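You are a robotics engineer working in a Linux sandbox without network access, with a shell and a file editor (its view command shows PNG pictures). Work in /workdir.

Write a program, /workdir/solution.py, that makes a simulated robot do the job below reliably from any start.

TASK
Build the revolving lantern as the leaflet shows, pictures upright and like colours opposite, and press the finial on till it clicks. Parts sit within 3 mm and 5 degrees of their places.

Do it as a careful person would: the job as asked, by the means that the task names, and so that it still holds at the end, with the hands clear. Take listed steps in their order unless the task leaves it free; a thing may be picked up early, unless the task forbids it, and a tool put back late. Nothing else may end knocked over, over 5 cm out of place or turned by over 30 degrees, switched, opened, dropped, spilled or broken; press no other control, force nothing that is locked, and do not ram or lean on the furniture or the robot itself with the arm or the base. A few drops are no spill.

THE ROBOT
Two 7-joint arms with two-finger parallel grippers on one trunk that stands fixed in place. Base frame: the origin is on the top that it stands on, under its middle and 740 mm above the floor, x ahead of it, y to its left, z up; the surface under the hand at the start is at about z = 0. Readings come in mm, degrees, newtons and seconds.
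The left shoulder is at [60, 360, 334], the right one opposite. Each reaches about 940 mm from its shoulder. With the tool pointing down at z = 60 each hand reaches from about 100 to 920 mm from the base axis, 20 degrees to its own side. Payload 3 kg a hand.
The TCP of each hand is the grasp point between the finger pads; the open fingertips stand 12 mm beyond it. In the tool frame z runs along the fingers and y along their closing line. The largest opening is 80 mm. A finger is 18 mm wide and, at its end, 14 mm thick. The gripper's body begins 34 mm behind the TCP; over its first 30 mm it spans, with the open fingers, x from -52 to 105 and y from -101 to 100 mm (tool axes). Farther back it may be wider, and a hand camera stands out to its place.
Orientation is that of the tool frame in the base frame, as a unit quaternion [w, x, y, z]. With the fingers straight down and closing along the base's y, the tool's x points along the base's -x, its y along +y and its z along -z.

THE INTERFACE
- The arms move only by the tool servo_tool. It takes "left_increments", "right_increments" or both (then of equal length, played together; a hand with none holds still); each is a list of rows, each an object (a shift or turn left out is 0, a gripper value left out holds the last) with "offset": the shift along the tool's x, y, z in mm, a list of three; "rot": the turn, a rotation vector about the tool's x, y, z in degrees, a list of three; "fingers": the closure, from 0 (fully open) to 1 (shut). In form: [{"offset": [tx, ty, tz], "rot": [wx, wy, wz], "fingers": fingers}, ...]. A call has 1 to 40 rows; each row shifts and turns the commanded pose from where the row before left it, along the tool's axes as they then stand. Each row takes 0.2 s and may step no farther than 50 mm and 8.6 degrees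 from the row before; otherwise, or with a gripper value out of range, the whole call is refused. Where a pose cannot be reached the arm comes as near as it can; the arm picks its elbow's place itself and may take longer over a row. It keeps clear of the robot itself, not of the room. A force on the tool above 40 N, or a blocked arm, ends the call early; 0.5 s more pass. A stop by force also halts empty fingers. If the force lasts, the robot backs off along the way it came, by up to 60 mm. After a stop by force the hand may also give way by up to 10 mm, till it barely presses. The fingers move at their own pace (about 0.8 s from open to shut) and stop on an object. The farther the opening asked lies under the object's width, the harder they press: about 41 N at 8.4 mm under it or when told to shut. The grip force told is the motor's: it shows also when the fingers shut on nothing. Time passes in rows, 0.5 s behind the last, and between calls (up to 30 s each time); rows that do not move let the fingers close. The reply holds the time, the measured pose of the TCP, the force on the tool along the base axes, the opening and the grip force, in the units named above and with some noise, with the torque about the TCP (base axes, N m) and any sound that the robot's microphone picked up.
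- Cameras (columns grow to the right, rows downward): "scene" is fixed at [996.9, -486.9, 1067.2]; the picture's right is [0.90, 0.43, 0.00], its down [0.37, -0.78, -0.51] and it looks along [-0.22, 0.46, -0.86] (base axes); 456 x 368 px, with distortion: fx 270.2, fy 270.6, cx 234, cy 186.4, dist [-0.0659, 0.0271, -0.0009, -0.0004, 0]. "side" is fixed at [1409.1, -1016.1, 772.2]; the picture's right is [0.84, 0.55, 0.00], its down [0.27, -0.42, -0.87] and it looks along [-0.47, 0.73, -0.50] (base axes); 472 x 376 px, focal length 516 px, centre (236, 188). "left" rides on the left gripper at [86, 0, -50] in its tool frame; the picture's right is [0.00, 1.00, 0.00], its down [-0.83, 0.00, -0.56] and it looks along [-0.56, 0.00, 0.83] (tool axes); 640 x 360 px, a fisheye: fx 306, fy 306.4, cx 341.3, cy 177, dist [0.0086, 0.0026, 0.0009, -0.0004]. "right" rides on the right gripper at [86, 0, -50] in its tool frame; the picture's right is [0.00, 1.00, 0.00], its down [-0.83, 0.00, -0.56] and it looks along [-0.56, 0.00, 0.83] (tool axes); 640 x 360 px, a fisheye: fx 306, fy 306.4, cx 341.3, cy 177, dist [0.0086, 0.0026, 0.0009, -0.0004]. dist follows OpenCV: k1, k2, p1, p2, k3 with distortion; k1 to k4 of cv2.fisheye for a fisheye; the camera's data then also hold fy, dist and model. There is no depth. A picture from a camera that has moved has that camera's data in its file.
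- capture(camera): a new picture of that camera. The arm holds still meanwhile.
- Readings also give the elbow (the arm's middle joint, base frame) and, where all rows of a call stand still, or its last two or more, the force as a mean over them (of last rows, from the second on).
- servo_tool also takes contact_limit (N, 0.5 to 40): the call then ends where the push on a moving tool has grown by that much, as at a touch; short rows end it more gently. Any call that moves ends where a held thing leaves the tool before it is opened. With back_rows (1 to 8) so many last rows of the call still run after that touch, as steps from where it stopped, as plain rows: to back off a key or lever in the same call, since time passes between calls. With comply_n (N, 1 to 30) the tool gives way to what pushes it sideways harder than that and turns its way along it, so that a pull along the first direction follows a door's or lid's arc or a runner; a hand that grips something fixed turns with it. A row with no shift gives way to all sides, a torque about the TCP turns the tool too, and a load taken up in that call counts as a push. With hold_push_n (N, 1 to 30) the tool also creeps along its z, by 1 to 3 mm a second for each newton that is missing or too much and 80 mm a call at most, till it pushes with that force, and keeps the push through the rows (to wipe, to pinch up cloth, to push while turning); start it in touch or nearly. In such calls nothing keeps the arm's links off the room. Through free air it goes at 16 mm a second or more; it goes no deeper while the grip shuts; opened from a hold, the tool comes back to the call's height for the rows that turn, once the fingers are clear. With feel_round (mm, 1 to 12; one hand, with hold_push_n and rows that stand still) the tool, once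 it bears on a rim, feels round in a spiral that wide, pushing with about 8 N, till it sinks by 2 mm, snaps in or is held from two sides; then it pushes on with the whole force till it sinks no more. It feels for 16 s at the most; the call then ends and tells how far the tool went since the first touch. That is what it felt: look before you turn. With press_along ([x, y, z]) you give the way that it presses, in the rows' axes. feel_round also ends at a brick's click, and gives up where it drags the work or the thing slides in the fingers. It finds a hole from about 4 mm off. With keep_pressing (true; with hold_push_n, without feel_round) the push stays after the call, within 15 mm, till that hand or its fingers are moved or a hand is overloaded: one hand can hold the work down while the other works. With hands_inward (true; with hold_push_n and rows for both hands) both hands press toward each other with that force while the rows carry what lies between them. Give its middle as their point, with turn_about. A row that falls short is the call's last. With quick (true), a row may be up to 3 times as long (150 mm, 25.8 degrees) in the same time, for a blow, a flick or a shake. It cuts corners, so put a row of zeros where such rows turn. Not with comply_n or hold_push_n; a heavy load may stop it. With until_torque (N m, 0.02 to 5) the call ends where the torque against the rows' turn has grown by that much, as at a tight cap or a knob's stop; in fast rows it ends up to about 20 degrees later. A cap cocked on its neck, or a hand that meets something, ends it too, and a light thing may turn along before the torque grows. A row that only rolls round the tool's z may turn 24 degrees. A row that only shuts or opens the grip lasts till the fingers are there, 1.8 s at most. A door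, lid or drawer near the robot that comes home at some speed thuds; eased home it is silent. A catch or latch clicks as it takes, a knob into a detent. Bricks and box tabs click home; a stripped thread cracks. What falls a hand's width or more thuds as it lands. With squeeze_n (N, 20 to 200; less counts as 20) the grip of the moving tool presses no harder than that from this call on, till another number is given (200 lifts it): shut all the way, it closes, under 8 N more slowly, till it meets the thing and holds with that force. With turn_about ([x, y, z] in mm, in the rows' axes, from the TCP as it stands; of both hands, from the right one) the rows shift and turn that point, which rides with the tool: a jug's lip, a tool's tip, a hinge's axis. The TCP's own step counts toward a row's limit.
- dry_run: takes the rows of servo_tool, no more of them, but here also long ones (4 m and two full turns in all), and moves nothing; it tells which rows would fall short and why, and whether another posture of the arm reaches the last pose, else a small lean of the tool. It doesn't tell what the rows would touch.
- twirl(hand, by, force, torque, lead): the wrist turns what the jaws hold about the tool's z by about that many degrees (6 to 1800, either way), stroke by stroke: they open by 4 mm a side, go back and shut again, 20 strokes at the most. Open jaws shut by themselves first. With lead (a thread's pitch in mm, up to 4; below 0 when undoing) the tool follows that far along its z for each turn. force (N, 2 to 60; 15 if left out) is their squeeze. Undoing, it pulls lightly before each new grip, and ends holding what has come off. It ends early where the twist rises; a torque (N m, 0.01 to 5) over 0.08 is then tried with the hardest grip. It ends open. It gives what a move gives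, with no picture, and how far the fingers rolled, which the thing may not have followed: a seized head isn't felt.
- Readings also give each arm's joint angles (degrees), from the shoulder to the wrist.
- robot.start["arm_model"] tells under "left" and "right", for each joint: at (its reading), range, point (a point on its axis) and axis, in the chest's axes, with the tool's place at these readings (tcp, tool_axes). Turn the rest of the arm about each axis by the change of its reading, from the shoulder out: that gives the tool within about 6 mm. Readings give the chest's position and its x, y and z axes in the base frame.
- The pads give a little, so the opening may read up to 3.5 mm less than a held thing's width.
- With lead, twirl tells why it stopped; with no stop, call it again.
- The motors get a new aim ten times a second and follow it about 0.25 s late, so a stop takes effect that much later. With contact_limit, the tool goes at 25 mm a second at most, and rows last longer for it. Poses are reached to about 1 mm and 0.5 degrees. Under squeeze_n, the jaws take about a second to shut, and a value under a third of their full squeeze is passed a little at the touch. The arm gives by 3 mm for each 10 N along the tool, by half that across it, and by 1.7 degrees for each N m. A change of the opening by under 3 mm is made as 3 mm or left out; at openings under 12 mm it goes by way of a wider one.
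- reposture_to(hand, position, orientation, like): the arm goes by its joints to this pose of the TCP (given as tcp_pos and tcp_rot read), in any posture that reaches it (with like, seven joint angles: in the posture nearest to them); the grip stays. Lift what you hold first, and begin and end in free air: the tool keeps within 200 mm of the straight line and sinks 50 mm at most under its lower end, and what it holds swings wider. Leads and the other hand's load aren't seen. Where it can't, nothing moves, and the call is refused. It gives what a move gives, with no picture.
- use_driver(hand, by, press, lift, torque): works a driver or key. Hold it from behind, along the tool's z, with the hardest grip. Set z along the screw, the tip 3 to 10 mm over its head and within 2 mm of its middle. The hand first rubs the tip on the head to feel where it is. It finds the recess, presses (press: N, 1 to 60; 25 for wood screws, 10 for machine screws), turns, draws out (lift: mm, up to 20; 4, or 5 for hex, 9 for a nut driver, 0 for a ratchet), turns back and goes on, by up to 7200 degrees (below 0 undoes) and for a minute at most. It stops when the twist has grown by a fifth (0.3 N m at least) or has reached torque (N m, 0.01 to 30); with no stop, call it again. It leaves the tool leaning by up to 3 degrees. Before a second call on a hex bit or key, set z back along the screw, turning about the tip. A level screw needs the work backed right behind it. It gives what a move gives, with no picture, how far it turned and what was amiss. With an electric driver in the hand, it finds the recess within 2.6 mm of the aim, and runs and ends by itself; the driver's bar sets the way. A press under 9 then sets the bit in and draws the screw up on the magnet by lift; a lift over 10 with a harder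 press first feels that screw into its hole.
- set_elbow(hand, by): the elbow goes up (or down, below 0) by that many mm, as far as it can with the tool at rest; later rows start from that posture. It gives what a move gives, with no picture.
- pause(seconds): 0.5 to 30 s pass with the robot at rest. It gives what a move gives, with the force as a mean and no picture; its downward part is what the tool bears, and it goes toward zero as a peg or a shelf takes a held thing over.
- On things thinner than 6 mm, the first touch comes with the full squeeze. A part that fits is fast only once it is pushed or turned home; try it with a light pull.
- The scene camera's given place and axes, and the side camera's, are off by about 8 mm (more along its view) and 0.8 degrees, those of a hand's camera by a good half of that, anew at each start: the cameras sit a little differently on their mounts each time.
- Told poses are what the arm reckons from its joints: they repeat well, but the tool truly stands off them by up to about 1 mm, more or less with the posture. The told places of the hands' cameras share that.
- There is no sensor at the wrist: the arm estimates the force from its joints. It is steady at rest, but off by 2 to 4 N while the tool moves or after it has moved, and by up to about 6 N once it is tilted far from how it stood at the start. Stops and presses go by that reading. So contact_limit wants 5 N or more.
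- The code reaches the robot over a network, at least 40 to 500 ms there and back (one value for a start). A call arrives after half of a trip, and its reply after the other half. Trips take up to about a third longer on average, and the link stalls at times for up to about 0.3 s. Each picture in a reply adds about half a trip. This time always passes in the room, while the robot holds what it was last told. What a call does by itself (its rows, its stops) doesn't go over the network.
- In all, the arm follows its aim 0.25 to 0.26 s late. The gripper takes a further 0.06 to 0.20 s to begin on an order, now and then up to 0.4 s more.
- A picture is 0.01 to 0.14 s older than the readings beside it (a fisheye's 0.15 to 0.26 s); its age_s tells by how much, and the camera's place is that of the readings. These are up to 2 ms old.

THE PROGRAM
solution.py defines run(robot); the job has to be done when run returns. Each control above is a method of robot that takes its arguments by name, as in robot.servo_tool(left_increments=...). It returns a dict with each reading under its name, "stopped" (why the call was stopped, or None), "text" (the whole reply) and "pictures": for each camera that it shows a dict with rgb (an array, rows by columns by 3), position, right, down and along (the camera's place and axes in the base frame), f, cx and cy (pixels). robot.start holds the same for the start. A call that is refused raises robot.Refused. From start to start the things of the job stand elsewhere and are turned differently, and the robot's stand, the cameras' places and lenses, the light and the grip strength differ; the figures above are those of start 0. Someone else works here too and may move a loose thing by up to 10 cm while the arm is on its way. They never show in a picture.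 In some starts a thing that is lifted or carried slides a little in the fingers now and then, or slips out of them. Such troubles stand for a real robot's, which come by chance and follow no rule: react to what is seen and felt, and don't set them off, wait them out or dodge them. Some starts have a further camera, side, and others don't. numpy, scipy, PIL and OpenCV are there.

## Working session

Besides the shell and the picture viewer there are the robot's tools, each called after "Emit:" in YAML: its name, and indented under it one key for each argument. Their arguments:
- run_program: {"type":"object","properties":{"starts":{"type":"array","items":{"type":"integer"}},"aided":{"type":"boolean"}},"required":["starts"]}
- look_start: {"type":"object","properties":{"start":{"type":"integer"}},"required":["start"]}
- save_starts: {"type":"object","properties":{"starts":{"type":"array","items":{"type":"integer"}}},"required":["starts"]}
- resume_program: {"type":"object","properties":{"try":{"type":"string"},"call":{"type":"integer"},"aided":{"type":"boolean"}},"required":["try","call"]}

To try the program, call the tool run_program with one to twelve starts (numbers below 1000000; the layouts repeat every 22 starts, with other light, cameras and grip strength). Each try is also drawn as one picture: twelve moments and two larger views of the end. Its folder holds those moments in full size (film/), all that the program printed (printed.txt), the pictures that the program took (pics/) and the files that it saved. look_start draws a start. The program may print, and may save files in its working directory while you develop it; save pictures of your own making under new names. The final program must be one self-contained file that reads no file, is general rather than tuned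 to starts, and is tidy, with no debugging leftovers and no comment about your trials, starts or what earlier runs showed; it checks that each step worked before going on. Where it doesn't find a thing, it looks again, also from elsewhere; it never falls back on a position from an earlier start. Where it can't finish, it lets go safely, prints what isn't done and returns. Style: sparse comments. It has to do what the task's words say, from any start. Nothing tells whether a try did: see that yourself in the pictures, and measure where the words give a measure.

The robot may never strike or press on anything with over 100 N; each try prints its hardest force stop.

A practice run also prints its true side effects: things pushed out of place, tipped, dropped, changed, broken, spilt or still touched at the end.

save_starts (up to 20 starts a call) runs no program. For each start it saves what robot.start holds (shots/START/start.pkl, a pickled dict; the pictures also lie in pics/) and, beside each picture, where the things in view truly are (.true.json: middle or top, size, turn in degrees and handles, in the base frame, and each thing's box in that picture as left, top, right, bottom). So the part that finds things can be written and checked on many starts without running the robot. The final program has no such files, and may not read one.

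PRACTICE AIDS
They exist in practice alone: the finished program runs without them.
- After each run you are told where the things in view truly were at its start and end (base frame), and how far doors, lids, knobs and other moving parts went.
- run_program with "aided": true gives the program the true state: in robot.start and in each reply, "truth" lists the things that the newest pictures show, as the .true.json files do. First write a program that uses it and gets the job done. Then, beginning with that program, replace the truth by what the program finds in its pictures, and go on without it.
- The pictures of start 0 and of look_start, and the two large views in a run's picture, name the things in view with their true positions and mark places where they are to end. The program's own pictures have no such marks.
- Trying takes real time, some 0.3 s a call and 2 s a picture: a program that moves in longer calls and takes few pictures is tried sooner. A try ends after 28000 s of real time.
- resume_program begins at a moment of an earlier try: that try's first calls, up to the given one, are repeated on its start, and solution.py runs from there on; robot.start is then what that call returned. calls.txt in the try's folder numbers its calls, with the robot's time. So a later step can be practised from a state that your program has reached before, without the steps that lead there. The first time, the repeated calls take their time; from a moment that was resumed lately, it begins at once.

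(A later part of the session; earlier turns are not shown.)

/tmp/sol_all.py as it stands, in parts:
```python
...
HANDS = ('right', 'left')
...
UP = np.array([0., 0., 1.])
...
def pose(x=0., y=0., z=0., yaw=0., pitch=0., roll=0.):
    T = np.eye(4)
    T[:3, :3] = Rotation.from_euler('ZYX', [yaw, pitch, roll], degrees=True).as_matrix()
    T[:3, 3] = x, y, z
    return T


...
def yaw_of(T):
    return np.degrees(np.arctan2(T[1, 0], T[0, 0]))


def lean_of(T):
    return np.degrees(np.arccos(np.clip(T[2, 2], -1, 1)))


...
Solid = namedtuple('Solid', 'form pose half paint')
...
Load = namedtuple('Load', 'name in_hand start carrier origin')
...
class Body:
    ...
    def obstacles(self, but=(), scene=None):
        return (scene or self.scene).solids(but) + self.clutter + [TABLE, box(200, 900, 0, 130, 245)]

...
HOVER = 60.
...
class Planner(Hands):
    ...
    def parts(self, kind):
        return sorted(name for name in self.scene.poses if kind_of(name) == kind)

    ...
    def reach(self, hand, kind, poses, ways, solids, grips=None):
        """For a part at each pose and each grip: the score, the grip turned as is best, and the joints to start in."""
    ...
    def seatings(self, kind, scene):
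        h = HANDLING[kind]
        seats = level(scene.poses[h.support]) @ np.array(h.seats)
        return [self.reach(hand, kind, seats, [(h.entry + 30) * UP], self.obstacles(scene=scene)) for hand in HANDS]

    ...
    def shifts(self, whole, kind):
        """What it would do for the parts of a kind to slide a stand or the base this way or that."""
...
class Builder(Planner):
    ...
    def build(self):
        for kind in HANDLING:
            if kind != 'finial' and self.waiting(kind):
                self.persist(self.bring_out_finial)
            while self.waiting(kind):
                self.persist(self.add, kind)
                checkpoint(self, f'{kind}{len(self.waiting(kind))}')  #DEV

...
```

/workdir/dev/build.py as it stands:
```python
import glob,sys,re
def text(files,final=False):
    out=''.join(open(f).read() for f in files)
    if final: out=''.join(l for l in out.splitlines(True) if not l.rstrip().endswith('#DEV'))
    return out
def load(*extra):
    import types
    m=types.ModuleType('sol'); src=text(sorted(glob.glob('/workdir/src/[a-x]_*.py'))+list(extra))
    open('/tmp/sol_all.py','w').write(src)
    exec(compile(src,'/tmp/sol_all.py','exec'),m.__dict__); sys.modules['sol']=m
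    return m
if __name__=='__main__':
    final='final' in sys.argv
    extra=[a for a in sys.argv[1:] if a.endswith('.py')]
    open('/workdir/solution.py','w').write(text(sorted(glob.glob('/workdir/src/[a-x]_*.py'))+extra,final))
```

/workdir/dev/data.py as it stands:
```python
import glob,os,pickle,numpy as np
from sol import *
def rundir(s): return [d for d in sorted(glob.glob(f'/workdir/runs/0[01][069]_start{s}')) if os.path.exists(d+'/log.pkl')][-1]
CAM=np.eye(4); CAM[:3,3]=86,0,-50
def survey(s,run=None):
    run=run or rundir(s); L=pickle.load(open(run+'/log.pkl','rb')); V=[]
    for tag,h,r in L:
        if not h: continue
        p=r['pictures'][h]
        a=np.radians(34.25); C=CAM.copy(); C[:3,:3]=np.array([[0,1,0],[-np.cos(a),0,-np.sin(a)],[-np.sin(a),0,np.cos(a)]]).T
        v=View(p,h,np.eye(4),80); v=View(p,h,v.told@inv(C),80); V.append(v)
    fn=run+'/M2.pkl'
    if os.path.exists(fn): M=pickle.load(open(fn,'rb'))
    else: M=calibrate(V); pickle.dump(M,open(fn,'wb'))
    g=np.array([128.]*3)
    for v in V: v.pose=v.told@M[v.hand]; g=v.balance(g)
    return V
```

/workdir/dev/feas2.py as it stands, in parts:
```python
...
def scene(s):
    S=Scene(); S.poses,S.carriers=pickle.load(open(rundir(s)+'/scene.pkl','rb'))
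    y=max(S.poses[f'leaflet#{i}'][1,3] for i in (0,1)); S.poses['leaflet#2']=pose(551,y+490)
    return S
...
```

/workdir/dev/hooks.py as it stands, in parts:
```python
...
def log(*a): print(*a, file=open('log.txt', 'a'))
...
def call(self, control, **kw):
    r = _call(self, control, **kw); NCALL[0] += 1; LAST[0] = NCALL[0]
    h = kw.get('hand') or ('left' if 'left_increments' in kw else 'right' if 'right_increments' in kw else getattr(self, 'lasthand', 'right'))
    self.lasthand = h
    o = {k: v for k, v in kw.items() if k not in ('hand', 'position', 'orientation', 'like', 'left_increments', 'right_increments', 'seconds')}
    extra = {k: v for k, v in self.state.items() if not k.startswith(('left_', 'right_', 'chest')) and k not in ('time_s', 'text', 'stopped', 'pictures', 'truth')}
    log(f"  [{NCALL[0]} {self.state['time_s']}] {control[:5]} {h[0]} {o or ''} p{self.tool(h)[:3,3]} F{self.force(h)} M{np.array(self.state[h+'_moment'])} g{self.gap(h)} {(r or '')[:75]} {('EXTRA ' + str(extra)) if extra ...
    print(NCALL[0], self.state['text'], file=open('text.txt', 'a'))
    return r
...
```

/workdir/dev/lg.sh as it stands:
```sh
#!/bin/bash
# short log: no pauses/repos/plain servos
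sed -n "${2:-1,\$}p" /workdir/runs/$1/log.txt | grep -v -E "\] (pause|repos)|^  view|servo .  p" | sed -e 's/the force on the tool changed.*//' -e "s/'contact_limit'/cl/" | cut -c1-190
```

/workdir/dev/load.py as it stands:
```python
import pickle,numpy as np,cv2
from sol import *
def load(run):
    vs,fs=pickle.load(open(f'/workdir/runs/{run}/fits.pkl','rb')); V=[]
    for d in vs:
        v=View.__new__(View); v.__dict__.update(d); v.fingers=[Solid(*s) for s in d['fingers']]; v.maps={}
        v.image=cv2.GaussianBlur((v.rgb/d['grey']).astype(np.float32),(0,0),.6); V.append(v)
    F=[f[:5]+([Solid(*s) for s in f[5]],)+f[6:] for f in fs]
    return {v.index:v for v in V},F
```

View /workdir/runs/016_start1/film.png

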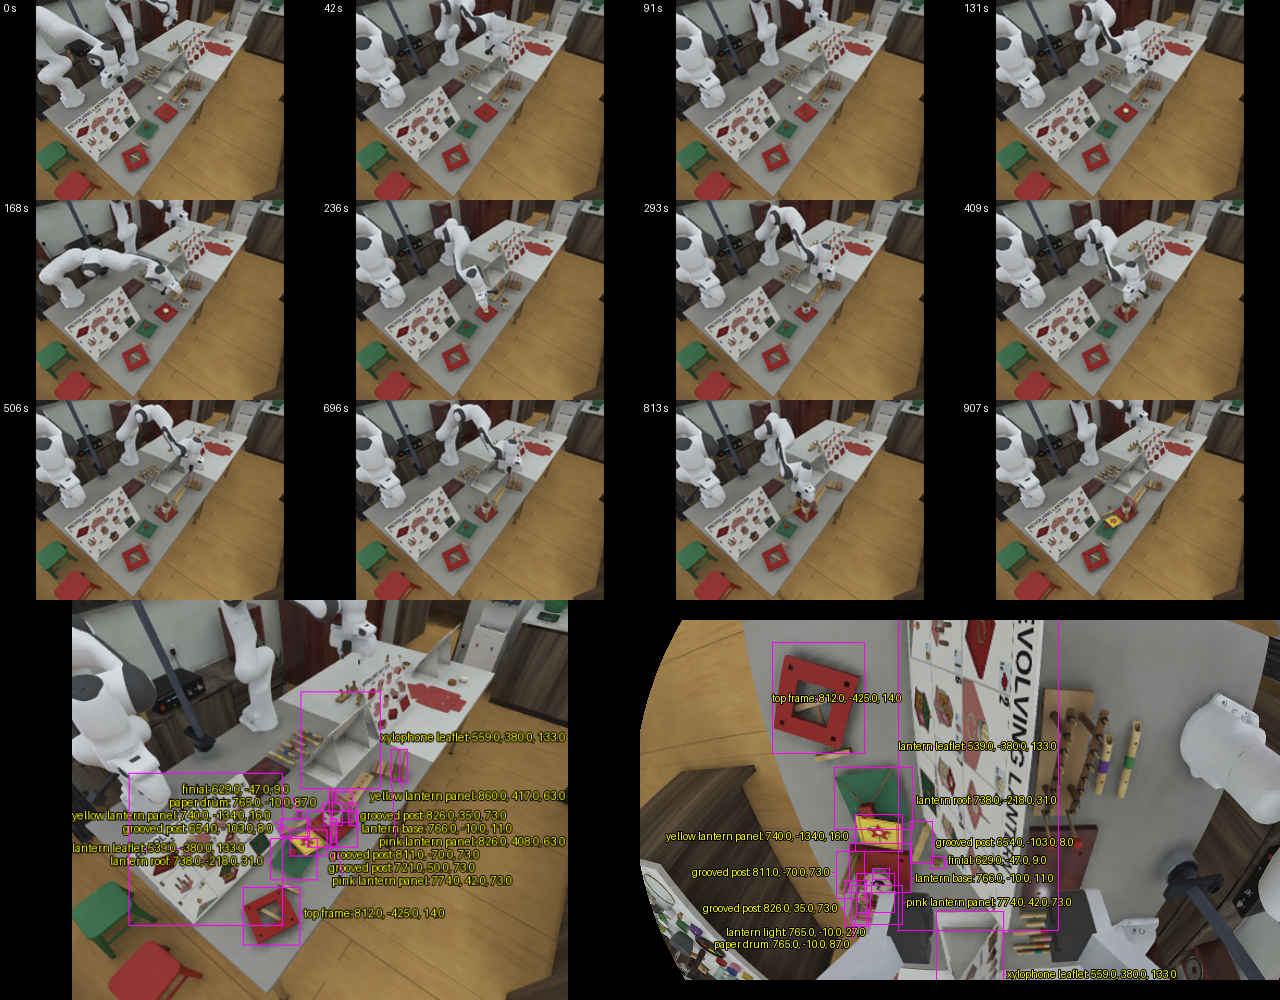

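```bash
cd /workdir && sed -i "s/and k not in ('time_s', 'text', 'stopped', 'pictures', 'truth')/and 'joints allow' not in k and k not in ('time_s', 'text', 'stopped', 'pictures', 'truth', 'stops so far')/" dev/hooks.py && for r in 016_start5 016_start0 016_start1; do sed -i -E "s/EXTRA \{(\"(right|left) joints allow[^]]*\])?(, )?('stops so far[^}]*)?\}//" runs/$r/log.txt; done
cat > dev/ev.sh <<'EOF'
#!/bin/bash
# events of runs, compact
for r in "$@"; do echo "#### $r"; python - "$r" <<'PY'
import sys,re
out=[]
for i,l in enumerate(open(f'/workdir/runs/{sys.argv[1]}/log.txt'),1):
    w=l.split()
    if not w: continue
    if w[0]=='JOB': out.append(f'\n{i}:{w[1]} {w[2][0]}{w[3]} s{w[4]} t{w[6]}')
    elif w[0]=='SHORT': out.append(f'S{float(w[2]):.1f}')
    elif w[0]=='PUSHED': out.append(f'P{float(w[2]):.1f}')
    elif w[0] in('TROUBLE','DRAG','RAKE','STROKE','Traceback','NOTE'): out.append(f'<{i}:'+' '.join(w)[:75]+'>')
    elif w[0]=='carry': out.append(f'<{i}:carry>')
    elif 'EXTRA' in l: out.append(f'<{i}:'+l.split('EXTRA')[1].strip()[:60]+'>')
print(' '.join(out))
PY
done
EOF
chmod +x dev/ev.sh; dev/ev.sh 016_start5 016_start0 016_start1
```

```text
#### 016_start5
<44:carry> <45:carry> <58:TROUBLE a move was refused: it found no way there; nothing moved> <62:{"right joints allow a turn about the tool's z of": [290.0, > <65:carry> <66:carry> <78:TROUBLE a move was refused: it found no way there; nothing moved> <82:{"right joints allow a turn about the tool's z of": [310.0, > <85:carry> <86:carry> <95:TROUBLE the finial was missed> <119:RAKE finial 0.02764406333971338 ('right', 'post#0') 2> <132:STROKE 0.13180563601989215 0.045095052671552616 [903.17 -54.34 2.5 ] [-30. > S0.7 <188:carry> <201:TROUBLE a move was refused: it found no way there; nothing moved> <208:carry>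 
231:light l0 s0.48 t-20 S0.2 
277:spindle r0 s0.79 t30 <285:TROUBLE the spindle is not where it was> 
300:spindle r0 s0.79 t30 <308:TROUBLE the spindle is not where it was> 
323:spindle r0 s0.53 t30 S13.1 S0.7 
378:drum l0 s0.78 t-10 S1.2 
423:post#0 r3 s0.77 t30 S0.4 
469:post#2 l2 s0.9 t5 <479:TROUBLE the post is not where it was> 
495:post#2 l1 s0.9 t-5 S0.6 
541:post#1 l2 s0.85 t-5 S0.0 
588:post#3 l0 s0.91 t5 S0.4 
633:panel#2 l0 s0.91 t0 S0.4 
681:panel#3 l1 s0.8 t20 S0.9 <729:TROUBLE the panel is out of reach> <733:TROUBLE the panel is out of reach> <737:TROUBLE the panel is out of reach> <741:TROUBLE the panel is out of reach> <745:TROUBLE the panel is out of reach> <749:TROUBLE the panel is out of reach>
#### 016_start0
<44:RAKE finial 0.0776255883486189 ('right', 'post#0') 1> <57:STROKE 0.2881952315169462 0.22837364085284875 [ 935.16 -168.36 2.5 ] [-38.6> <67:TROUBLE a move was refused: it found no way there; nothing moved> <86:{"right joints allow a turn about the tool's z of": [190.0, > S0.6 
97:light l0 s0.6 t30 <128:{"left joints allow a turn about the tool's z of": [100.0, -> S-0.3 
144:spindle r0 s0.75 t30 <176:{"right joints allow a turn about the tool's z of": [260.0, > S1.2 
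192:drum r0 s0.96 t0 <220:{"right joints allow a turn about the tool's z of": [250.0, > S0.4 
236:post#0 l0 s0.83 t0 <268:{"left joints allow a turn about the tool's z of": [350.0, -> S-0.3 
284:post#3 l1 s0.88 t10 <315:{"left joints allow a turn about the tool's z of": [280.0, -> S-0.4 
331:post#2 l3 s0.95 t0 <362:{"left joints allow a turn about the tool's z of": [250.0, -> S0.0 
378:post#1 l2 s0.94 t-5 <408:{"left joints allow a turn about the tool's z of": [250.0, -> S-0.7 <424:DRAG panel stand panel#2 left [39. 7. -0.] 0.0 0.0 0.89> 
448:panel#2 l3 s0.5 t-20 <480:{"left joints allow a turn about the tool's z of": [250.0, -> S0.1 
496:panel#3 l2 s0.84 t0 <529:{"left joints allow a turn about the tool's z of": [160.0, -> S0.0 <545:TROUBLE the panel is out of reach> <549:TROUBLE the panel is out of reach> <553:TROUBLE the panel is out of reach> <557:TROUBLE the panel is out of reach> <561:TROUBLE the panel is out of reach> <565:TROUBLE the panel is out of reach>
#### 016_start1

45:light r0 s0.89 t10 <72:{"right joints allow a turn about the tool's z of": [170.0, > S-0.3 
88:spindle r0 s0.79 t30 <95:TROUBLE the spindle is not where it was> 
127:spindle r0 s0.74 t30 <135:TROUBLE the spindle is not where it was> 
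167:spindle l0 s0.6 t-20 <197:{"left joints allow a turn about the tool's z of": [120.0, -> S1.6 <205:{"left joints allow a turn about the tool's z of": [120.0, -> P1.6 
221:drum l0 s0.88 t20 <249:{"left joints allow a turn about the tool's z of": [160.0, -> S1.1 <265:DRAG post stand post#0 left [18. -0. -0.] 0.381 0.0 0.8> 
283:post#1 l0 s0.93 t5 <312:{"left joints allow a turn about the tool's z of": [150.0, -> S0.3 
328:post#3 l3 s0.42 t-15 <336:TROUBLE the post is not where it was> 
353:post#0 l2 s0.6 t35 <382:{"left joints allow a turn about the tool's z of": [260.0, -> S1.0 
398:post#2 l1 s0.74 t0 <429:{"left joints allow a turn about the tool's z of": [250.0, -> S-0.2 
445:post#3 l3 s0.71 t-15 <474:{"left joints allow a turn about the tool's z of": [50.0, -3> S0.2 
490:panel#3 l0 s0.83 t0 <522:{"left joints allow a turn about the tool's z of": [150.0, -> S120.8 <531:{"left joints allow a turn about the tool's z of": [150.0, -> S120.6 <540:{"left joints allow a turn about the tool's z of": [150.0, -> S120.5 <549:{"left joints allow a turn about the tool's z of": [150.0, -> S120.7 <558:{"left joints allow a turn about the tool's z of": [150.0, -> S120.5 <567:{"left joints allow a turn about the tool's z of": [150.0, -> S120.1 <576:{"left joints allow a turn about the tool's z of": [150.0, -> S120.2 <585:{"left joints allow a turn about the tool's z of": [150.0, -> S120.0 <594:{"left joints allow a turn about the tool's z of": [150.0, -> S120.2 <603:{"left joints allow a turn about the tool's z of": [150.0, -> S119.8 <612:{"left joints allow a turn about the tool's z of": [150.0, -> S120.1 <621:{"left joints allow a turn about the tool's z of": [150.0, -> S119.8 <630:{"left joints allow a turn about the tool's z of": [150.0, -> S119.8 <639:{"left joints allow a turn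 about the tool's z of": [150.0, -> S119.7 <647:TROUBLE the panel does not go into its place> <667:{"left joints allow a turn about the tool's z of": [160.0, -> S5.2 <675:{"left joints allow a turn about the tool's z of": [160.0, -> P5.4 <684:{"left joints allow a turn about the tool's z of": [160.0, -> S5.6 <692:{"left joints allow a turn about the tool's z of": [160.0, -> P5.4 <701:{"left joints allow a turn about the tool's z of": [160.0, -> S5.5 <709:{"left joints allow a turn about the tool's z of": [160.0, -> P5.1 <718:{"left joints allow a turn about the tool's z of": [160.0, -> S5.2 <726:{"left joints allow a turn about the tool's z of": [160.0, -> P5.3 <735:{"left joints allow a turn about the tool's z of": [160.0, -> S5.1 <743:{"left joints allow a turn about the tool's z of": [160.0, -> P5.0 <752:{"left joints allow a turn about the tool's z of": [160.0, -> S5.0 <760:{"left joints allow a turn about the tool's z of": [160.0, -> P5.4 <769:{"left joints allow a turn about the tool's z of": [160.0, -> S5.3 <777:{"left joints allow a turn about the tool's z of": [160.0, -> P5.1 <786:{"left joints allow a turn about the tool's z of": [160.0, -> S5.1 <794:{"left joints allow a turn about the tool's z of": [160.0, -> P4.9 <803:{"left joints allow a turn about the tool's z of": [160.0, -> S5.0 <811:{"left joints allow a turn about the tool's z of": [160.0, -> P4.8 <820:{"left joints allow a turn about the tool's z of": [160.0, -> S5.0 <828:{"left joints allow a turn about the tool's z of": [160.0, -> P4.7 <837:{"left joints allow a turn about the tool's z of": [160.0, -> S4.8 <845:{"left joints allow a turn about the tool's z of": [160.0, -> P4.6 <854:{"left joints allow a turn about the tool's z of": [160.0, -> S4.6 <862:{"left joints allow a turn about the tool's z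 of": [160.0, -> P4.2 <871:{"left joints allow a turn about the tool's z of": [160.0, -> S4.0 <879:{"left joints allow a turn about the tool's z of": [160.0, -> P3.9 <888:{"left joints allow a turn about the tool's z of": [160.0, -> S3.8 <896:{"left joints allow a turn about the tool's z of": [160.0, -> P3.6 <904:TROUBLE the panel does not go into its place> <922:{"left joints allow a turn about the tool's z of": [160.0, -> S3.9 <930:{"left joints allow a turn about the tool's z of": [160.0, -> P3.3 <939:{"left joints allow a turn about the tool's z of": [160.0, -> S2.9 <947:{"left joints allow a turn about the tool's z of": [160.0, -> P2.9 <956:{"left joints allow a turn about the tool's z of": [160.0, -> S3.2 <964:{"left joints allow a turn about the tool's z of": [160.0, -> P3.0 <973:{"left joints allow a turn about the tool's z of": [160.0, -> S3.1 <981:{"left joints allow a turn about the tool's z of": [160.0, -> P3.0 <990:{"left joints allow a turn about the tool's z of": [160.0, -> S2.5 <998:{"left joints allow a turn about the tool's z of": [160.0, -> P2.6 <1007:{"left joints allow a turn about the tool's z of": [160.0, -> S2.4 <1015:{"left joints allow a turn about the tool's z of": [160.0, -> P2.5 <1024:{"left joints allow a turn about the tool's z of": [160.0, -> S3.0 <1032:{"left joints allow a turn about the tool's z of": [160.0, -> P2.5 <1041:{"left joints allow a turn about the tool's z of": [160.0, -> S2.1 <1049:{"left joints allow a turn about the tool's z of": [160.0, -> P1.9 
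1060:panel#3 l3 s0.58 t0 <1092:{"left joints allow a turn about the tool's z of": [50.0, -3> S0.6 
1108:panel#2 l0 s0.88 t5 <1138:{"left joints allow a turn about the tool's z of": [150.0, -> S112.2 <1147:{"left joints allow a turn about the tool's z of": [150.0, -> P3.8 <1156:{"left joints allow a turn about the tool's z of": [150.0, -> S4.2 <1164:{"left joints allow a turn about the tool's z of": [150.0, -> P4.0 <1173:{"left joints allow a turn about the tool's z of": [150.0, -> S4.0 <1181:{"left joints allow a turn about the tool's z of": [150.0, -> P4.1 <1190:{"left joints allow a turn about the tool's z of": [150.0, -> S3.8 <1198:{"left joints allow a turn about the tool's z of": [150.0, -> P3.6 <1207:{"left joints allow a turn about the tool's z of": [150.0, -> S3.9 <1215:{"left joints allow a turn about the tool's z of": [150.0, -> P3.7 <1224:{"left joints allow a turn about the tool's z of": [150.0, -> S3.9 <1232:{"left joints allow a turn about the tool's z of": [150.0, -> P3.8 <1241:{"left joints allow a turn about the tool's z of": [150.0, -> S3.8 <1249:{"left joints allow a turn about the tool's z of": [150.0, -> P3.9 <1258:{"left joints allow a turn about the tool's z of": [150.0, -> S3.5 <1266:{"left joints allow a turn about the tool's z of": [150.0, -> P3.2 <1275:{"left joints allow a turn about the tool's z of": [150.0, -> S2.8 <1283:{"left joints allow a turn about the tool's z of": [150.0, -> P3.3 <1292:{"left joints allow a turn about the tool's z of": [150.0, -> S3.3 <1300:{"left joints allow a turn about the tool's z of": [150.0, -> P3.5 <1309:{"left joints allow a turn about the tool's z of": [150.0, -> S3.6 <1317:{"left joints allow a turn about the tool's z of": [150.0, -> P3.4 <1326:{"left joints allow a turn about the tool's z of": [150.0, -> S3.3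 <1334:{"left joints allow a turn about the tool's z of": [150.0, -> P2.3 <1348:TROUBLE the panel does not show in its place> <1397:TROUBLE the panel is nowhere to be seen> <1401:TROUBLE the panel is out of reach> <1405:TROUBLE the panel is out of reach> <1409:TROUBLE the panel is out of reach> <1413:TROUBLE the panel is out of reach>
```

```bash
cd /workdir && for r in 016_start5 016_start0 016_start1; do sed -i -E 's/EXTRA \{"(right|left) joints allow.*$//' runs/$r/log.txt; done; sed -n '50,58p;277,285p;469,479p' runs/016_start5/log.txt | cut -c1-200; echo; grep -n "PLANS" runs/016_start5/log.txt | sed -n '11,15p' | cut -c1-200; grep -n PLANS runs/016_start0/log.txt | sed -n '8,12p'; sed -n '60,67p' runs/016_start0/log.txt | cut -c1-200; grep -m3 -n "no way" runs/016_start5/calls.txt | cut -c1-400; sed -n 50,53p runs/016_start5/calls.txt | cut -c1-400
```

```text
  view 12 right
  fit 0 finial v[12] share 0.65 d[ 0.86 -0.56  0.    0.    0.    0.73] at [848.78 -13.38  13.59] yaw 108.6 lean 109.0
  [47 114.0] servo r  p[850.1 -29.   45.1] F[-0.7  0.   0.6] M[ 0.03 -0.08 -0.09] g42.0  
  [48 116.1] servo r {'contact_limit': 8} p[849.4 -28.1  16.5] F[-0.2 -1.3 -0.2] M[0.16 0.02 0.03] g42.0  
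  [49 117.8] servo r  p[849.4 -28.   16.7] F[ 0.6 -1.1  0. ] M[ 0.2  -0.06  0.04] g29.3  
  [50 119.6] servo r  p[849.7 -27.7  40.9] F[-1.5 -1.  -0.2] M[ 0.09 -0.12 -0.29] g29.3  
  [51 121.1] servo r  p[849.3 -28.7  75.4] F[-0.3 -0.8 -1.1] M[ 0.06 -0.14 -0.2 ] g29.3  
  [52 122.6] repos r  p[848.8 -28.4 120.2] F[-1.3 -0.9 -1.9] M[ 0.02 -0.06 -0.05] g29.3  
TROUBLE a move was refused: it found no way there; nothing moved
JOB spindle right 0 0.79 tilt 30
  [195 364.3] repos l  p[519.9 470.5 439.8] F[-0.3  0.5 -1.1] M[-0.03 -0.06 -0.06] g55.4  
  [196 365.9] servo r  p[ 520.  -469.7  440. ] F[-1.   0.6 -0.2] M[-0.07  0.    0.  ] g26.0  
  [197 369.1] repos r  p[734.5  83.2 140.5] F[-0.7 -1.1  0.6] M[ 0.01 -0.14 -0.03] g26.0  
  [198 370.4] pause r  p[734.5  83.  140.5] F[-0.5 -0.7  0.7] M[-0.03 -0.12 -0.03] g26.0  
  view 33 right
  fit 60 post stand v[33] share 0.99 d[ 1.    0.2   0.   -0.   -0.   -0.01] at [742.46 163.53  -0.27] yaw 84.3 lean 0.0
  fit 61 spindle v[33] share 0.00 d[0. 0. 0. 0. 0. 0.] at [734.55  83.92   5.73] yaw 84.3 lean 0.0
TROUBLE the spindle is not where it was
JOB post#2 left 2 0.9 tilt 5
  [307 544.2] repos r  p[ 519.5 -469.9  440. ] F[-0.1  0.3 -0.9] M[ 0.06  0.1  -0.01] g29.9  
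  [308 545.4] servo l  p[520.3 469.2 439.7] F[ 0.   0.  -0.1] M[ 0.04 -0.02 -0.09] g30.1  
  [309 548.3] repos l  p[720.2 283.9 283.5] F[-0.6  0.5 -0.2] M[-0.06 -0.02 -0.12] g30.1  
  [310 549.9] repos l  p[756.9 198.  202.6] F[-1.1  1.2  0.9] M[-0.01 -0.12  0.02] g30.1  
  [311 551.0] repos l  p[746.7 201.2 177.8] F[-0.6  0.1  0.5] M[-0.03 -0.11  0.07] g30.1  
  [312 552.3] pause l  p[746.8 200.8 177.6] F[-0.6  0.   0.4] M[-0.01 -0.1   0.06] g30.1  
  view 57 left
  fit 121 post stand v[57] share 1.00 d[ 0.23  0.29 -0.   -0.   -0.   -0.03] at [742.17 161.98  -0.27] yaw 84.3 lean 0.0
  fit 122 post v[57] share 0.00 d[-0.  0.  0. -0. -0.  0.] at [746.18 201.78   6.73] yaw 84.3 lean 0.0
TROUBLE the post is not where it was

632:PLANS [('panel#0', 'r', 2, 0.0), ('panel#1', 'r', 3, 0.0), ('panel#2', 'l', 0, 0.91), ('panel#3', 'l', 1, 0.78)]
680:PLANS [('panel#0', 'r', 2, 0.0), ('panel#1', 'r', 3, 0.0), ('panel#3', 'l', 1, 0.8)]
728:PLANS [('panel#0', 'r', 2, 0.0), ('panel#1', 'r', 3, 0.0)]
732:PLANS [('panel#0', 'r', 2, 0.0), ('panel#1', 'r', 3, 0.0)]
736:PLANS [('panel#0', 'r', 2, 0.0), ('panel#1', 'r', 3, 0.0)]
423:PLANS [('panel#0', 'r', 0, 0.0), ('panel#1', 'r', 1, 0.0), ('panel#2', 'l', 2, 0.83), ('panel#3', 'r', 3, 0.0)]
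447:PLANS [('panel#0', 'r', 1, 0.0), ('panel#1', 'r', 0, 0.0), ('panel#2', 'l', 3, 0.5), ('panel#3', 'l', 2, 0.91)]
495:PLANS [('panel#0', 'r', 1, 0.0), ('panel#1', 'r', 0, 0.0), ('panel#3', 'l', 2, 0.84)]
544:PLANS [('panel#0', 'r', 1, 0.0), ('panel#1', 'r', 0, 0.0)]
548:PLANS [('panel#0', 'r', 1, 0.0), ('panel#1', 'r', 0, 0.0)]
  [54 118.1] repos r  p[ 935.1 -168.   174.7] F[0.  2.5 0.7] M[-0.26 -0.04 -0.12] g16.0  
  [55 122.0] servo r {'contact_limit': 6} p[ 935.3 -168.2  116.6] F[-0.6  2.1  0. ] M[-0.21 -0.19 -0.2 ] g16.0  
  [56 125.5] servo r {'contact_limit': 8} p[ 896.9 -178.1  116.4] F[ 1.3  2.3 -0.5] M[-0.04 -0.13 -0.08] g16.0  
  [57 126.4] servo r  p[ 899.7 -177.8  116.7] F[-0.3  0.6 -0.5] M[-0.15 -0.24 -0.15] g16.0  
  [58 128.1] servo r  p[ 899.6 -177.7  176. ] F[-0.3  1.4 -1.4] M[-0.13 -0.22 -0.07] g16.0  
  [59 129.4] pause r  p[ 899.7 -177.8  175.9] F[-0.2  1.6 -1.1] M[-0.14 -0.2  -0.08] g16.0  
  view 13 right
TROUBLE a move was refused: it found no way there; nothing moved
50 119.6 s servo_tool
51 121.1 s servo_tool
52 122.6 s reposture_to
53 125.2 s servo_tool
```

```bash
cd /workdir && dev/lg.sh 016_start1 398,444 | grep -v EXTRA | cut -c1-170; dev/lg.sh 016_start1 490,533 | cut -c1-170
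```

```text
JOB post#2 left 1 0.74 tilt 0
  fit 114 post stand v[58] share 1.00 d[ 0.38 -0.09 -0.   -0.    0.    0.11] at [747.61 224.49  -0.1 ] yaw 95.4 lean 0.0
  fit 115 post v[58] share 0.80 d[-0.01  0.01 -0.   -0.16 -0.15  0.1 ] at [743.82 264.3    6.9 ] yaw 95.5 lean 0.2
  [256 370.5] servo l {cl: 8} p[743.8 263.6 116.1] F[-1.1 -0.2  0. ] M[-0.11 -0.09  0.11] g30.0  
  fit 116 post v[59] share 0.81 d[-0.64  0.66 -0.06  0.15 -0.56  0.01] at [707.64 -54.71  48.16] yaw -7.6 lean 0.4
  fit 117 post v[59] share 0.84 d[-2.48  0.69 -1.19  0.17  0.9   0.01] at [706.71 -54.59  49.31] yaw -7.6 lean 1.2
  fit 118 lantern v[59] share 0.92 d[-0.22  0.29  0.32 -0.06  0.17 -0.37] at [765.19  -9.06   0.32] yaw 82.2 lean 0.2
  fit 119 lantern v[59] share 0.93 d[-0.23  0.3   0.33 -0.07  0.17 -0.38] at [765.18  -9.07   0.33] yaw 82.2 lean 0.2
  fit 120 post v[60] share 0.82 d[-0.55  0.78 -0.03  0.18 -0.41  0.02] at [704.99 -53.87  27.64] yaw -7.5 lean 0.2
  fit 121 post v[60] share 0.84 d[-2.17  0.78 -0.86  0.18  0.76  0.02] at [704.37 -53.79  28.49] yaw -7.5 lean 1.4
  fit 122 lantern v[60] share 0.92 d[ 0.23  0.32  0.01 -0.04  0.06  0.03] at [764.9   -8.79   0.33] yaw 82.3 lean 0.1
  fit 123 lantern v[60] share 0.92 d[ 0.22  0.26  0.03 -0.07  0.15 -0.  ] at [764.96  -8.81   0.36] yaw 82.2 lean 0.2
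  [269 386.4] servo l {cl: 6} p[704.7 -55.3 116.7] F[-1.   1.2  0.4] M[-0.2   0.08  0.16] g16.0 stopped in row 7 (left hand): 
  fit 124 post v[61] share 0.84 d[-0.56  0.71 -0.05  0.04 -0.53  0.02] at [705.64 -54.37   7.15] yaw -8.0 lean 0.1
  fit 125 post v[61] share 0.93 d[-2.04  0.77 -0.96  0.09  0.53  0.02] at [705.1  -54.33   8.08] yaw -8.0 lean 1.0
  fit 126 lantern v[61] share 0.88 d[ 0.06 -0.12  0.02 -0.02  0.05 -0.07] at [765.02  -8.74   0.35] yaw 82.2 lean 0.1
  fit 127 lantern v[61] share 0.88 d[ 0.04 -0.21  0.04 -0.07  0.17 -0.13] at [765.11  -8.77   0.37] yaw 82.1 lean 0.2
   SHORT post#2 -0.20065728303003993 [ 0.19 -0.37]
  fit 128 post v[62] share 0.95 d[ 0.38 -0.39 -0.02 -0.14 -0.03  0.23] at [705.64 -54.5    7.33] yaw -7.6 lean 0.1
  fit 129 post v[62] share 0.95 d[ 0.56 -0.4  -0.39 -0.16  0.05  0.38] at [705.83 -54.53   6.96] yaw -7.4 lean 0.2
== post1 call 274 t 391.1
PLANS [('post#3', 'l', 3, 0.71)]
JOB panel#3 left 0 0.83 tilt 0
  fit 146 panel stand v[68] share 0.92 d[-0.15 -0.5  -0.   -0.   -0.   -0.08] at [800.69 404.85  -0.  ] yaw 104.8 lean 0.0
  fit 147 panel v[68] share 0.90 d[-0.5   2.72 -0.    4.11 -0.    0.21] at [745.99 389.85   7.91] yaw 105.0 lean 2.1
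  fit 148 panel v[68] share 0.91 d[-0.6   2.78 -0.    2.15 -0.    0.17] at [745.96 389.74   8.  ] yaw 105.0 lean 2.1
  fit 149 panel v[68] share 0.91 d[-0.58  2.78 -0.    0.15 -0.    0.17] at [745.95 389.75   8.1 ] yaw 105.0 lean 2.1
  [308 436.1] servo l {cl: 8} p[749.7 390.6 106.9] F[-1.5  0.1  1.9] M[-0.36  0.08  0.02] g16.0  
  fit 150 panel v[69] share 0.08 d[-0.01  0.81 -0.   -0.07  0.01  0.12] at [715.47  -3.42 169.63] yaw 82.2 lean 0.5
  fit 151 panel v[69] share 0.57 d[ 0.09  1.83 -2.18  0.09 -1.93  0.15] at [715.77  -6.74 171.86] yaw 82.2 lean 2.0
  fit 152 lantern v[69] share 0.92 d[ 1.62 -0.02  0.51  0.09 -0.03 -0.2 ] at [766.9   -8.89   0.51] yaw 81.9 lean 0.1
  fit 153 lantern v[69] share 0.92 d[ 1.62 -0.03  0.54  0.09 -0.03 -0.2 ] at [766.91  -8.88   0.54] yaw 81.9 lean 0.1
  fit 154 panel v[70] share 0.55 d[ 0.07  0.09  0.07  0.02 -0.14  0.04] at [714.05  -1.25 149.03] yaw 81.7 lean 0.1
  fit 155 panel v[70] share 0.55 d[-0.74  0.25  0.79  0.   -1.06  0.  ] at [713.9   -3.6  148.29] yaw 81.7 lean 1.0
  fit 156 lantern v[70] share 0.94 d[ 0.06 -0.01  0.02  0.07  0.02 -0.01] at [766.93  -8.83   0.53] yaw 81.9 lean 0.1
  fit 157 lantern v[70] share 0.94 d[ 0.07  0.06  0.08  0.12  0.02 -0.01] at [766.86  -8.81   0.59] yaw 81.9 lean 0.1
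  [320 448.9] servo l {cl: 6} p[713.1  -1.2 236.2] F[-1.6 -0.1  0.7] M[-0.2  -0.09  0.1 ] g4.0 stopped in row 4 (left hand): 
  fit 158 panel v[71] share 0.57 d[-0.21  0.36  0.04  0.05 -0.07 -0.03] at [714.64  -1.45 139.35] yaw 81.8 lean 0.1
  fit 159 panel v[71] share 0.61 d[-0.31  0.43  2.07  0.25  2.67 -0.11] at [715.02   3.15 137.44] yaw 81.8 lean 2.8
  fit 160 lantern v[71] share 0.95 d[-0.14 -0.24 -0.03  0.09  0.01  0.02] at [767.15  -9.     0.5 ] yaw 81.9 lean 0.1
  fit 161 lantern v[71] share 0.95 d[-0.18 -0.21 -0.08  0.12  0.03  0.03] at [767.11  -9.03   0.45] yaw 81.9 lean 0.1
   SHORT panel#3 120.84521944159238 [0.08 0.06]
  [324 452.7] servo l {cl: 6} p[713.5  -1.5 236. ] F[-1.5  0.1  0.8] M[-0.09 -0.11  0.05] g4.0 stopped in row 4 (left hand): 
```

```bash
cd /workdir/dev && python fv.py 016_start1 x1.24 v68 v69 v70 v71 && ls ../view
```

```text
a.png
b.png
m_scene0.png
m_scene1.png
m_side0.png
m_side1.png
side0.png
v.png
v1.png
v2.png
v3.png
```

View /workdir/view/v.png

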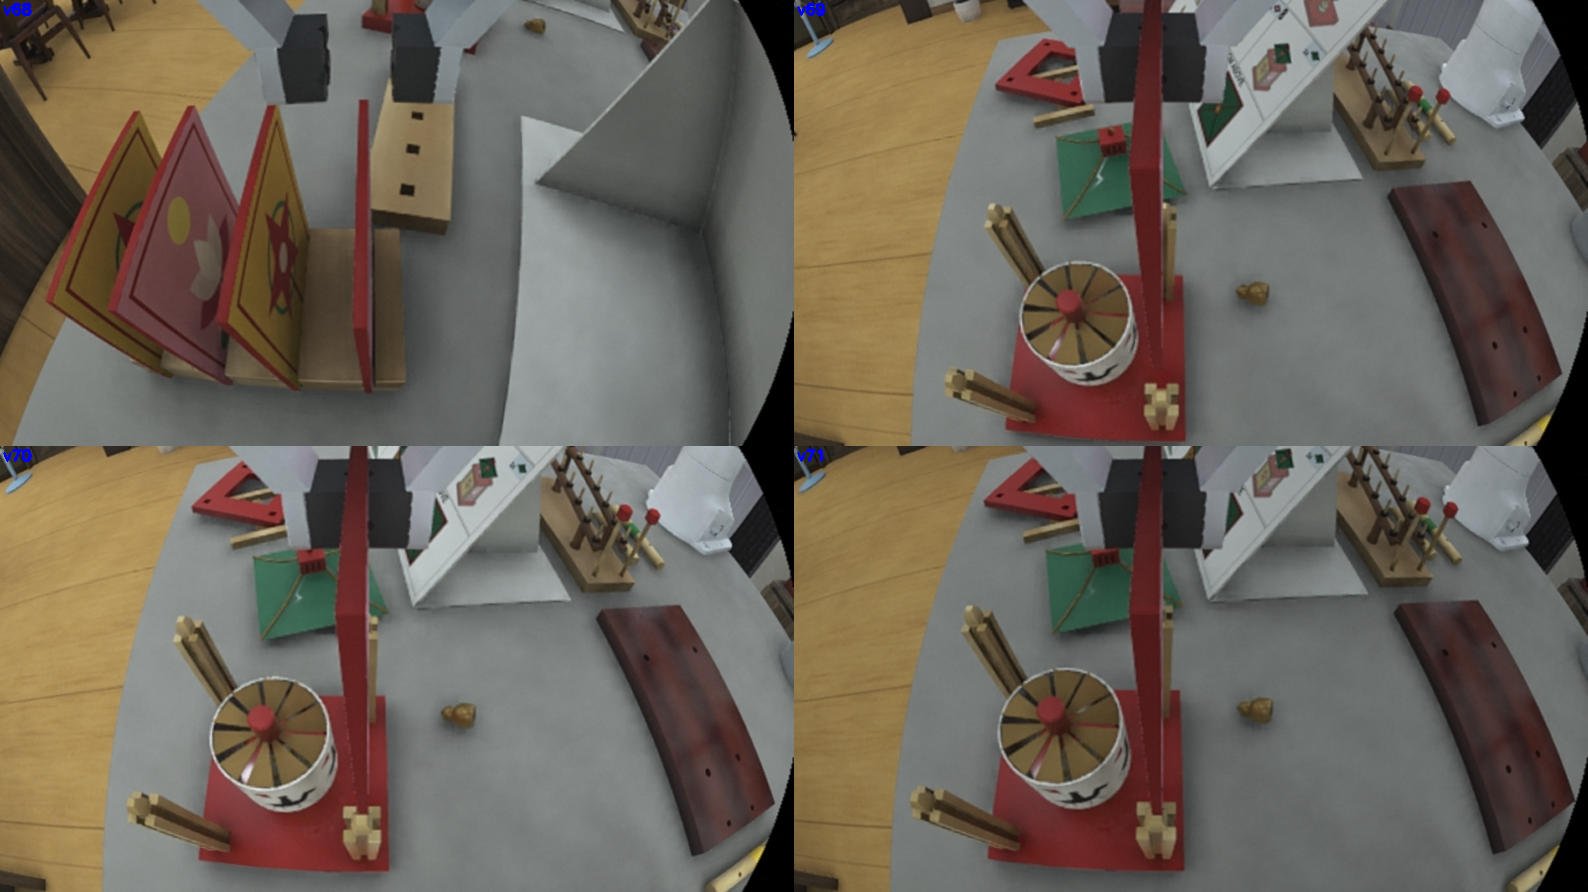

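```bash
cd /workdir && sed -n 1108,1150p runs/016_start1/log.txt | grep -E "fit|view|SHORT|PUSHED" | cut -c1-150; cd dev;  n=$(sed -n 1108,1150p ../runs/016_start1/log.txt | grep -E "^  view" | awk '{print "v"$2}' | tail -4); python fv.py 016_start1 x1.24 $n
```

```text
  view 138 left
  fit 424 panel stand v[138] share 0.86 d[-0.17 -3.76 -0.   -0.   -0.    0.06] at [808.63 401.74  -0.81] yaw 106.5 lean 0.0
  fit 425 panel v[138] share 0.95 d[ 0.03  0.52  0.   -1.95 -0.   -0.03] at [790.86 396.52   7.17] yaw 106.4 lean 4.0
  fit 426 panel v[138] share 0.10 d[ 0.17  0.49 -0.   -0.41  0.    0.33] at [790.84 396.66   7.19] yaw 106.8 lean 0.4
  fit 427 panel v[138] share 0.24 d[ 0.17  0.52 -0.   -2.4   0.    0.39] at [790.82 396.65   7.21] yaw 106.8 lean 0.4
  view 139 left
  fit 428 panel v[139] share 0.16 d[ 0.12  1.18 -0.01  0.11 -0.05  0.17] at [715.46  -3.   168.63] yaw 81.3 lean 0.4
  fit 429 panel v[139] share 0.53 d[-1.56  1.87  2.21  0.27  6.66 -0.36] at [717.16   6.76 167.27] yaw 81.8 lean 6.7
  fit 430 lantern v[139] share 0.89 d[ 1.19 -0.52  0.29  0.04 -0.06  0.04] at [766.87  -9.3    0.29] yaw 82.1 lean 0.1
  fit 431 lantern v[139] share 0.88 d[ 1.15 -0.51  0.32  0.04 -0.04  0.05] at [766.86  -9.34   0.32] yaw 82.1 lean 0.1
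  view 140 left
  fit 432 panel v[140] share 0.54 d[-0.12  0.11  0.09  0.29 -0.31 -0.25] at [713.12  -1.87 148.62] yaw 82.4 lean 0.7
  fit 433 panel v[140] share 0.45 d[ 0.02  0.18  2.49  0.15  2.77 -0.31] at [714.08   3.22 146.26] yaw 82.4 lean 2.9
  fit 434 lantern v[140] share 0.89 d[ 0.1   0.23 -0.02  0.01 -0.02  0.01] at [766.65  -9.17   0.27] yaw 82.1 lean 0.0
  fit 435 lantern v[140] share 0.89 d[ 0.21  0.28 -0.01  0.04 -0.08  0.  ] at [766.62  -9.05   0.28] yaw 82.1 lean 0.1
  view 141 left
  fit 436 panel v[141] share 0.57 d[ 0.01 -0.04  0.09  0.25 -0.16 -0.19] at [714.47  -2.69 130.5 ] yaw 81.8 lean 0.3
  fit 437 panel v[141] share 0.67 d[-0.31  0.04 -0.96  0.11 -5.49 -0.15] at [713.42 -12.24 132.26] yaw 81.8 lean 5.6
  fit 438 lantern v[141] share 0.88 d[-0.28 -0.22  0.    0.04 -0.02 -0.03] at [766.83  -9.47   0.27] yaw 82.1 lean 0.0
  fit 439 lantern v[141] share 0.88 d[-0.34 -0.22 -0.07  0.06 -0.02 -0.02] at [766.82  -9.53   0.2 ] yaw 82.1 lean 0.1
   SHORT panel#2 112.21561568557358 [ 0.12 -0.08]
  view 142 left
  fit 440 panel v[142] share 0.55 d[ 0.04 -0.17  0.1  -0.02 -0.07 -0.1 ] at [715.68  -1.27  24.08] yaw 81.8 lean 0.3
```

View /workdir/view/v.png

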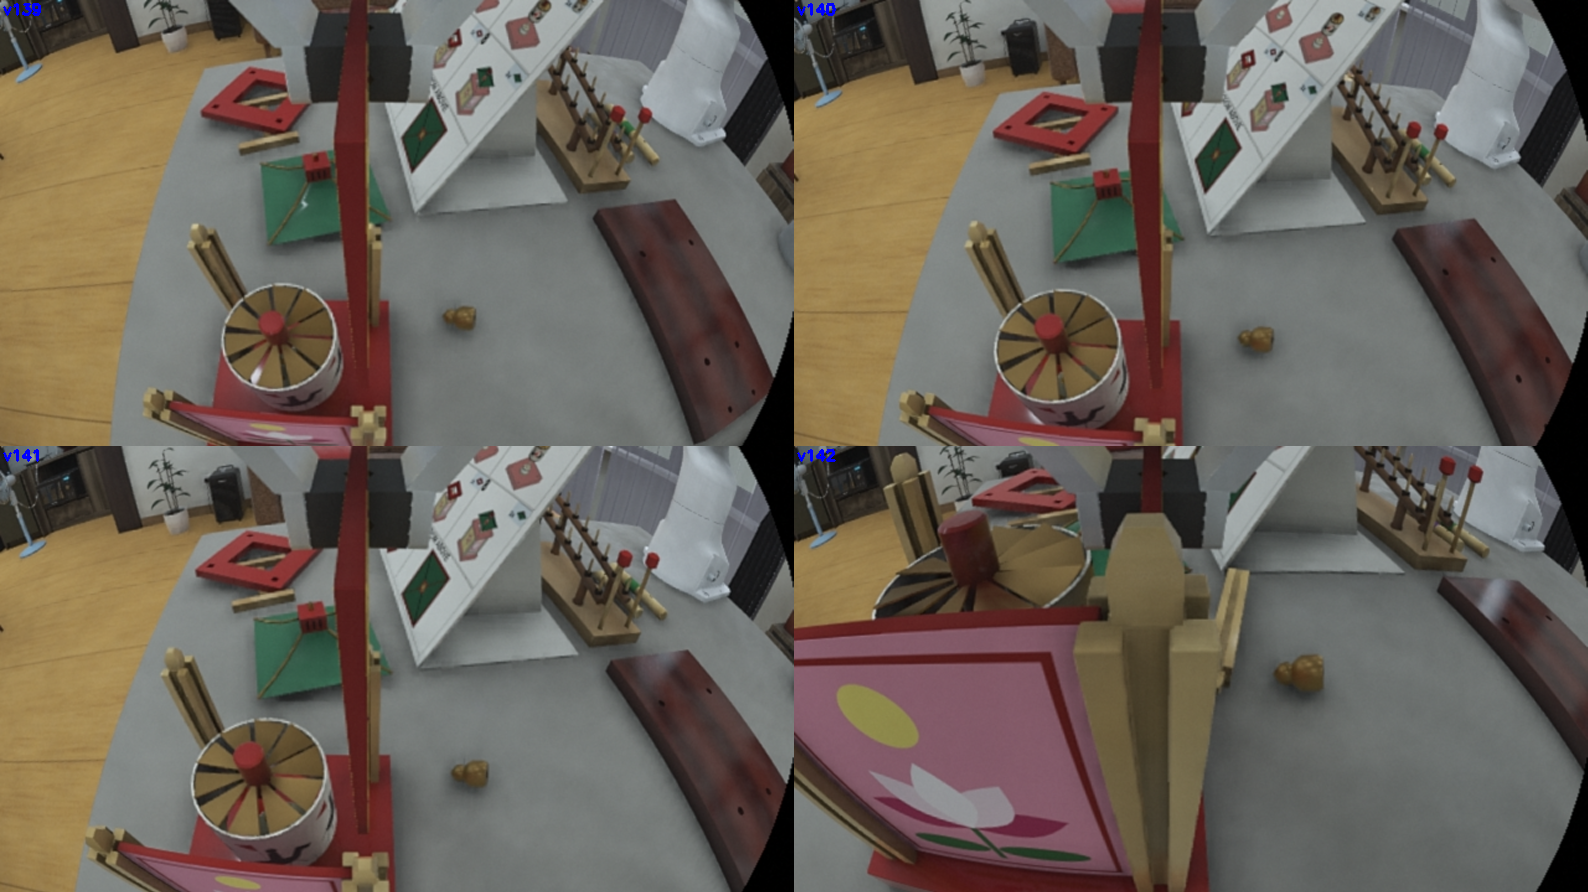

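```bash
cd /workdir/dev && cat > cp.py <<'EOF'
import build,sys,pickle
if 'sol' not in sys.modules: build.load('/workdir/dev/hooks.py')
from sol import *
import sol
class R: pass
def body(run,tag):
    r=R(); r.start=pickle.load(open('/workdir/shots/5/start.pkl','rb')); b=Builder(r)
    d,sc,n=pickle.load(open(f'/workdir/runs/{run}/cp_{tag}.pkl','rb')); b.__dict__.update(d); b.scene.__dict__.update(sc)
    b.loads={h:l and Load(*l) for h,l in d['loads'].items()}; b.clutter=[Solid(*c) for c in b.clutter]
    return b
EOF
cat > t6.py <<'EOF'
from cp import *
from feas2 import which
b=body('016_start5','post0')
print([c.pose[:2,3].tolist() for c in b.clutter])
for n in b.parts('panel'):
    T=b.scene.poses[n]; print(n,T[:3,3],yaw_of(T),lean_of(T), n in b.yellow,[b.reach(h,'panel',[T],[HOVER*UP],b.obstacles([n])).scores.max() for h in HANDS])
print([s.scores.max(1) for s in b.seatings('panel',b.scene)])
print(b.scene.poses['panel stand'][:3,3], b.homes['panel stand'][:3,3])
print([(round(v,5),s.round()) for v,w,s in b.shifts('panel stand','panel')])
EOF
python t6.py; grep -E "^(51|52|53) " -A12 ../runs/016_start5/text.txt | grep -E "^5|right_joint" | cut -c1-200 | head -8;  grep -E "^59 " -A22 ../runs/016_start0/text.txt | grep -E "^5|_joint" | cut -c1-200 | head
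```

```text
[[800.0, -496.0], [800.0, -480.0], [800.0, -432.0], [800.0, -416.0], [816.0, -480.0], [816.0, -464.0], [816.0, -448.0], [816.0, -432.0], [832.0, -480.0], [832.0, -464.0]]
panel#0 [846.61 363.78   8.  ] 79.75823651553978 1.7348236453065302 True [np.float64(0.0), np.float64(0.0)]
panel#1 [809.8  370.28   8.  ] 79.63734391619522 2.496519616505913 False [np.float64(0.0), np.float64(0.0)]
panel#2 [772.75 376.67   8.  ] 79.68056334631783 2.1686731743510306 True [np.float64(0.0), np.float64(0.9571841157686105)]
panel#3 [735.81 382.86   8.  ] 79.72347058639085 1.9337073871770858 False [np.float64(0.0), np.float64(0.945119550465723)]
[array([0.99, 0.95, 0.99, 0.94]), array([0.94, 0.94, 0.93, 0.93])]
[791.77 372.46  -0.  ] [791.77 372.46  -0.  ]
[(np.float64(6e-05), array([39., -7., -0.])), (np.float64(6e-05), array([31., -6., -0.])), (np.float64(7e-05), array([24., -4., -0.])), (np.float64(7e-05), array([16., -3., -0.])), (np.float64(8e-05), array([ 8., -1., -0.])), (np.float64(7e-05), array([0., 0., 0.])), (np.float64(3e-05), array([-8.,  1.,  0.])), (np.float64(0.0), array([-16.,   3.,   0.])), (np.float64(0.0), array([-24.,   4.,   0.])), (np.float64(0.0), array([-31.,   6.,   0.])), (np.float64(0.0), array([-39.,   7.,   0.]))]
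51 time_s: 121.1
52 time_s: 122.6
53 time_s: 125.2
59 time_s: 129.4
left_joint angles: [-13.2, -16.0, -0.1, 120.1, -0.1, 75.8, -103.6]
right_joint angles: [11.9, 54.9, 1.5, 75.8, 9.1, 4.2, -11.2]
```

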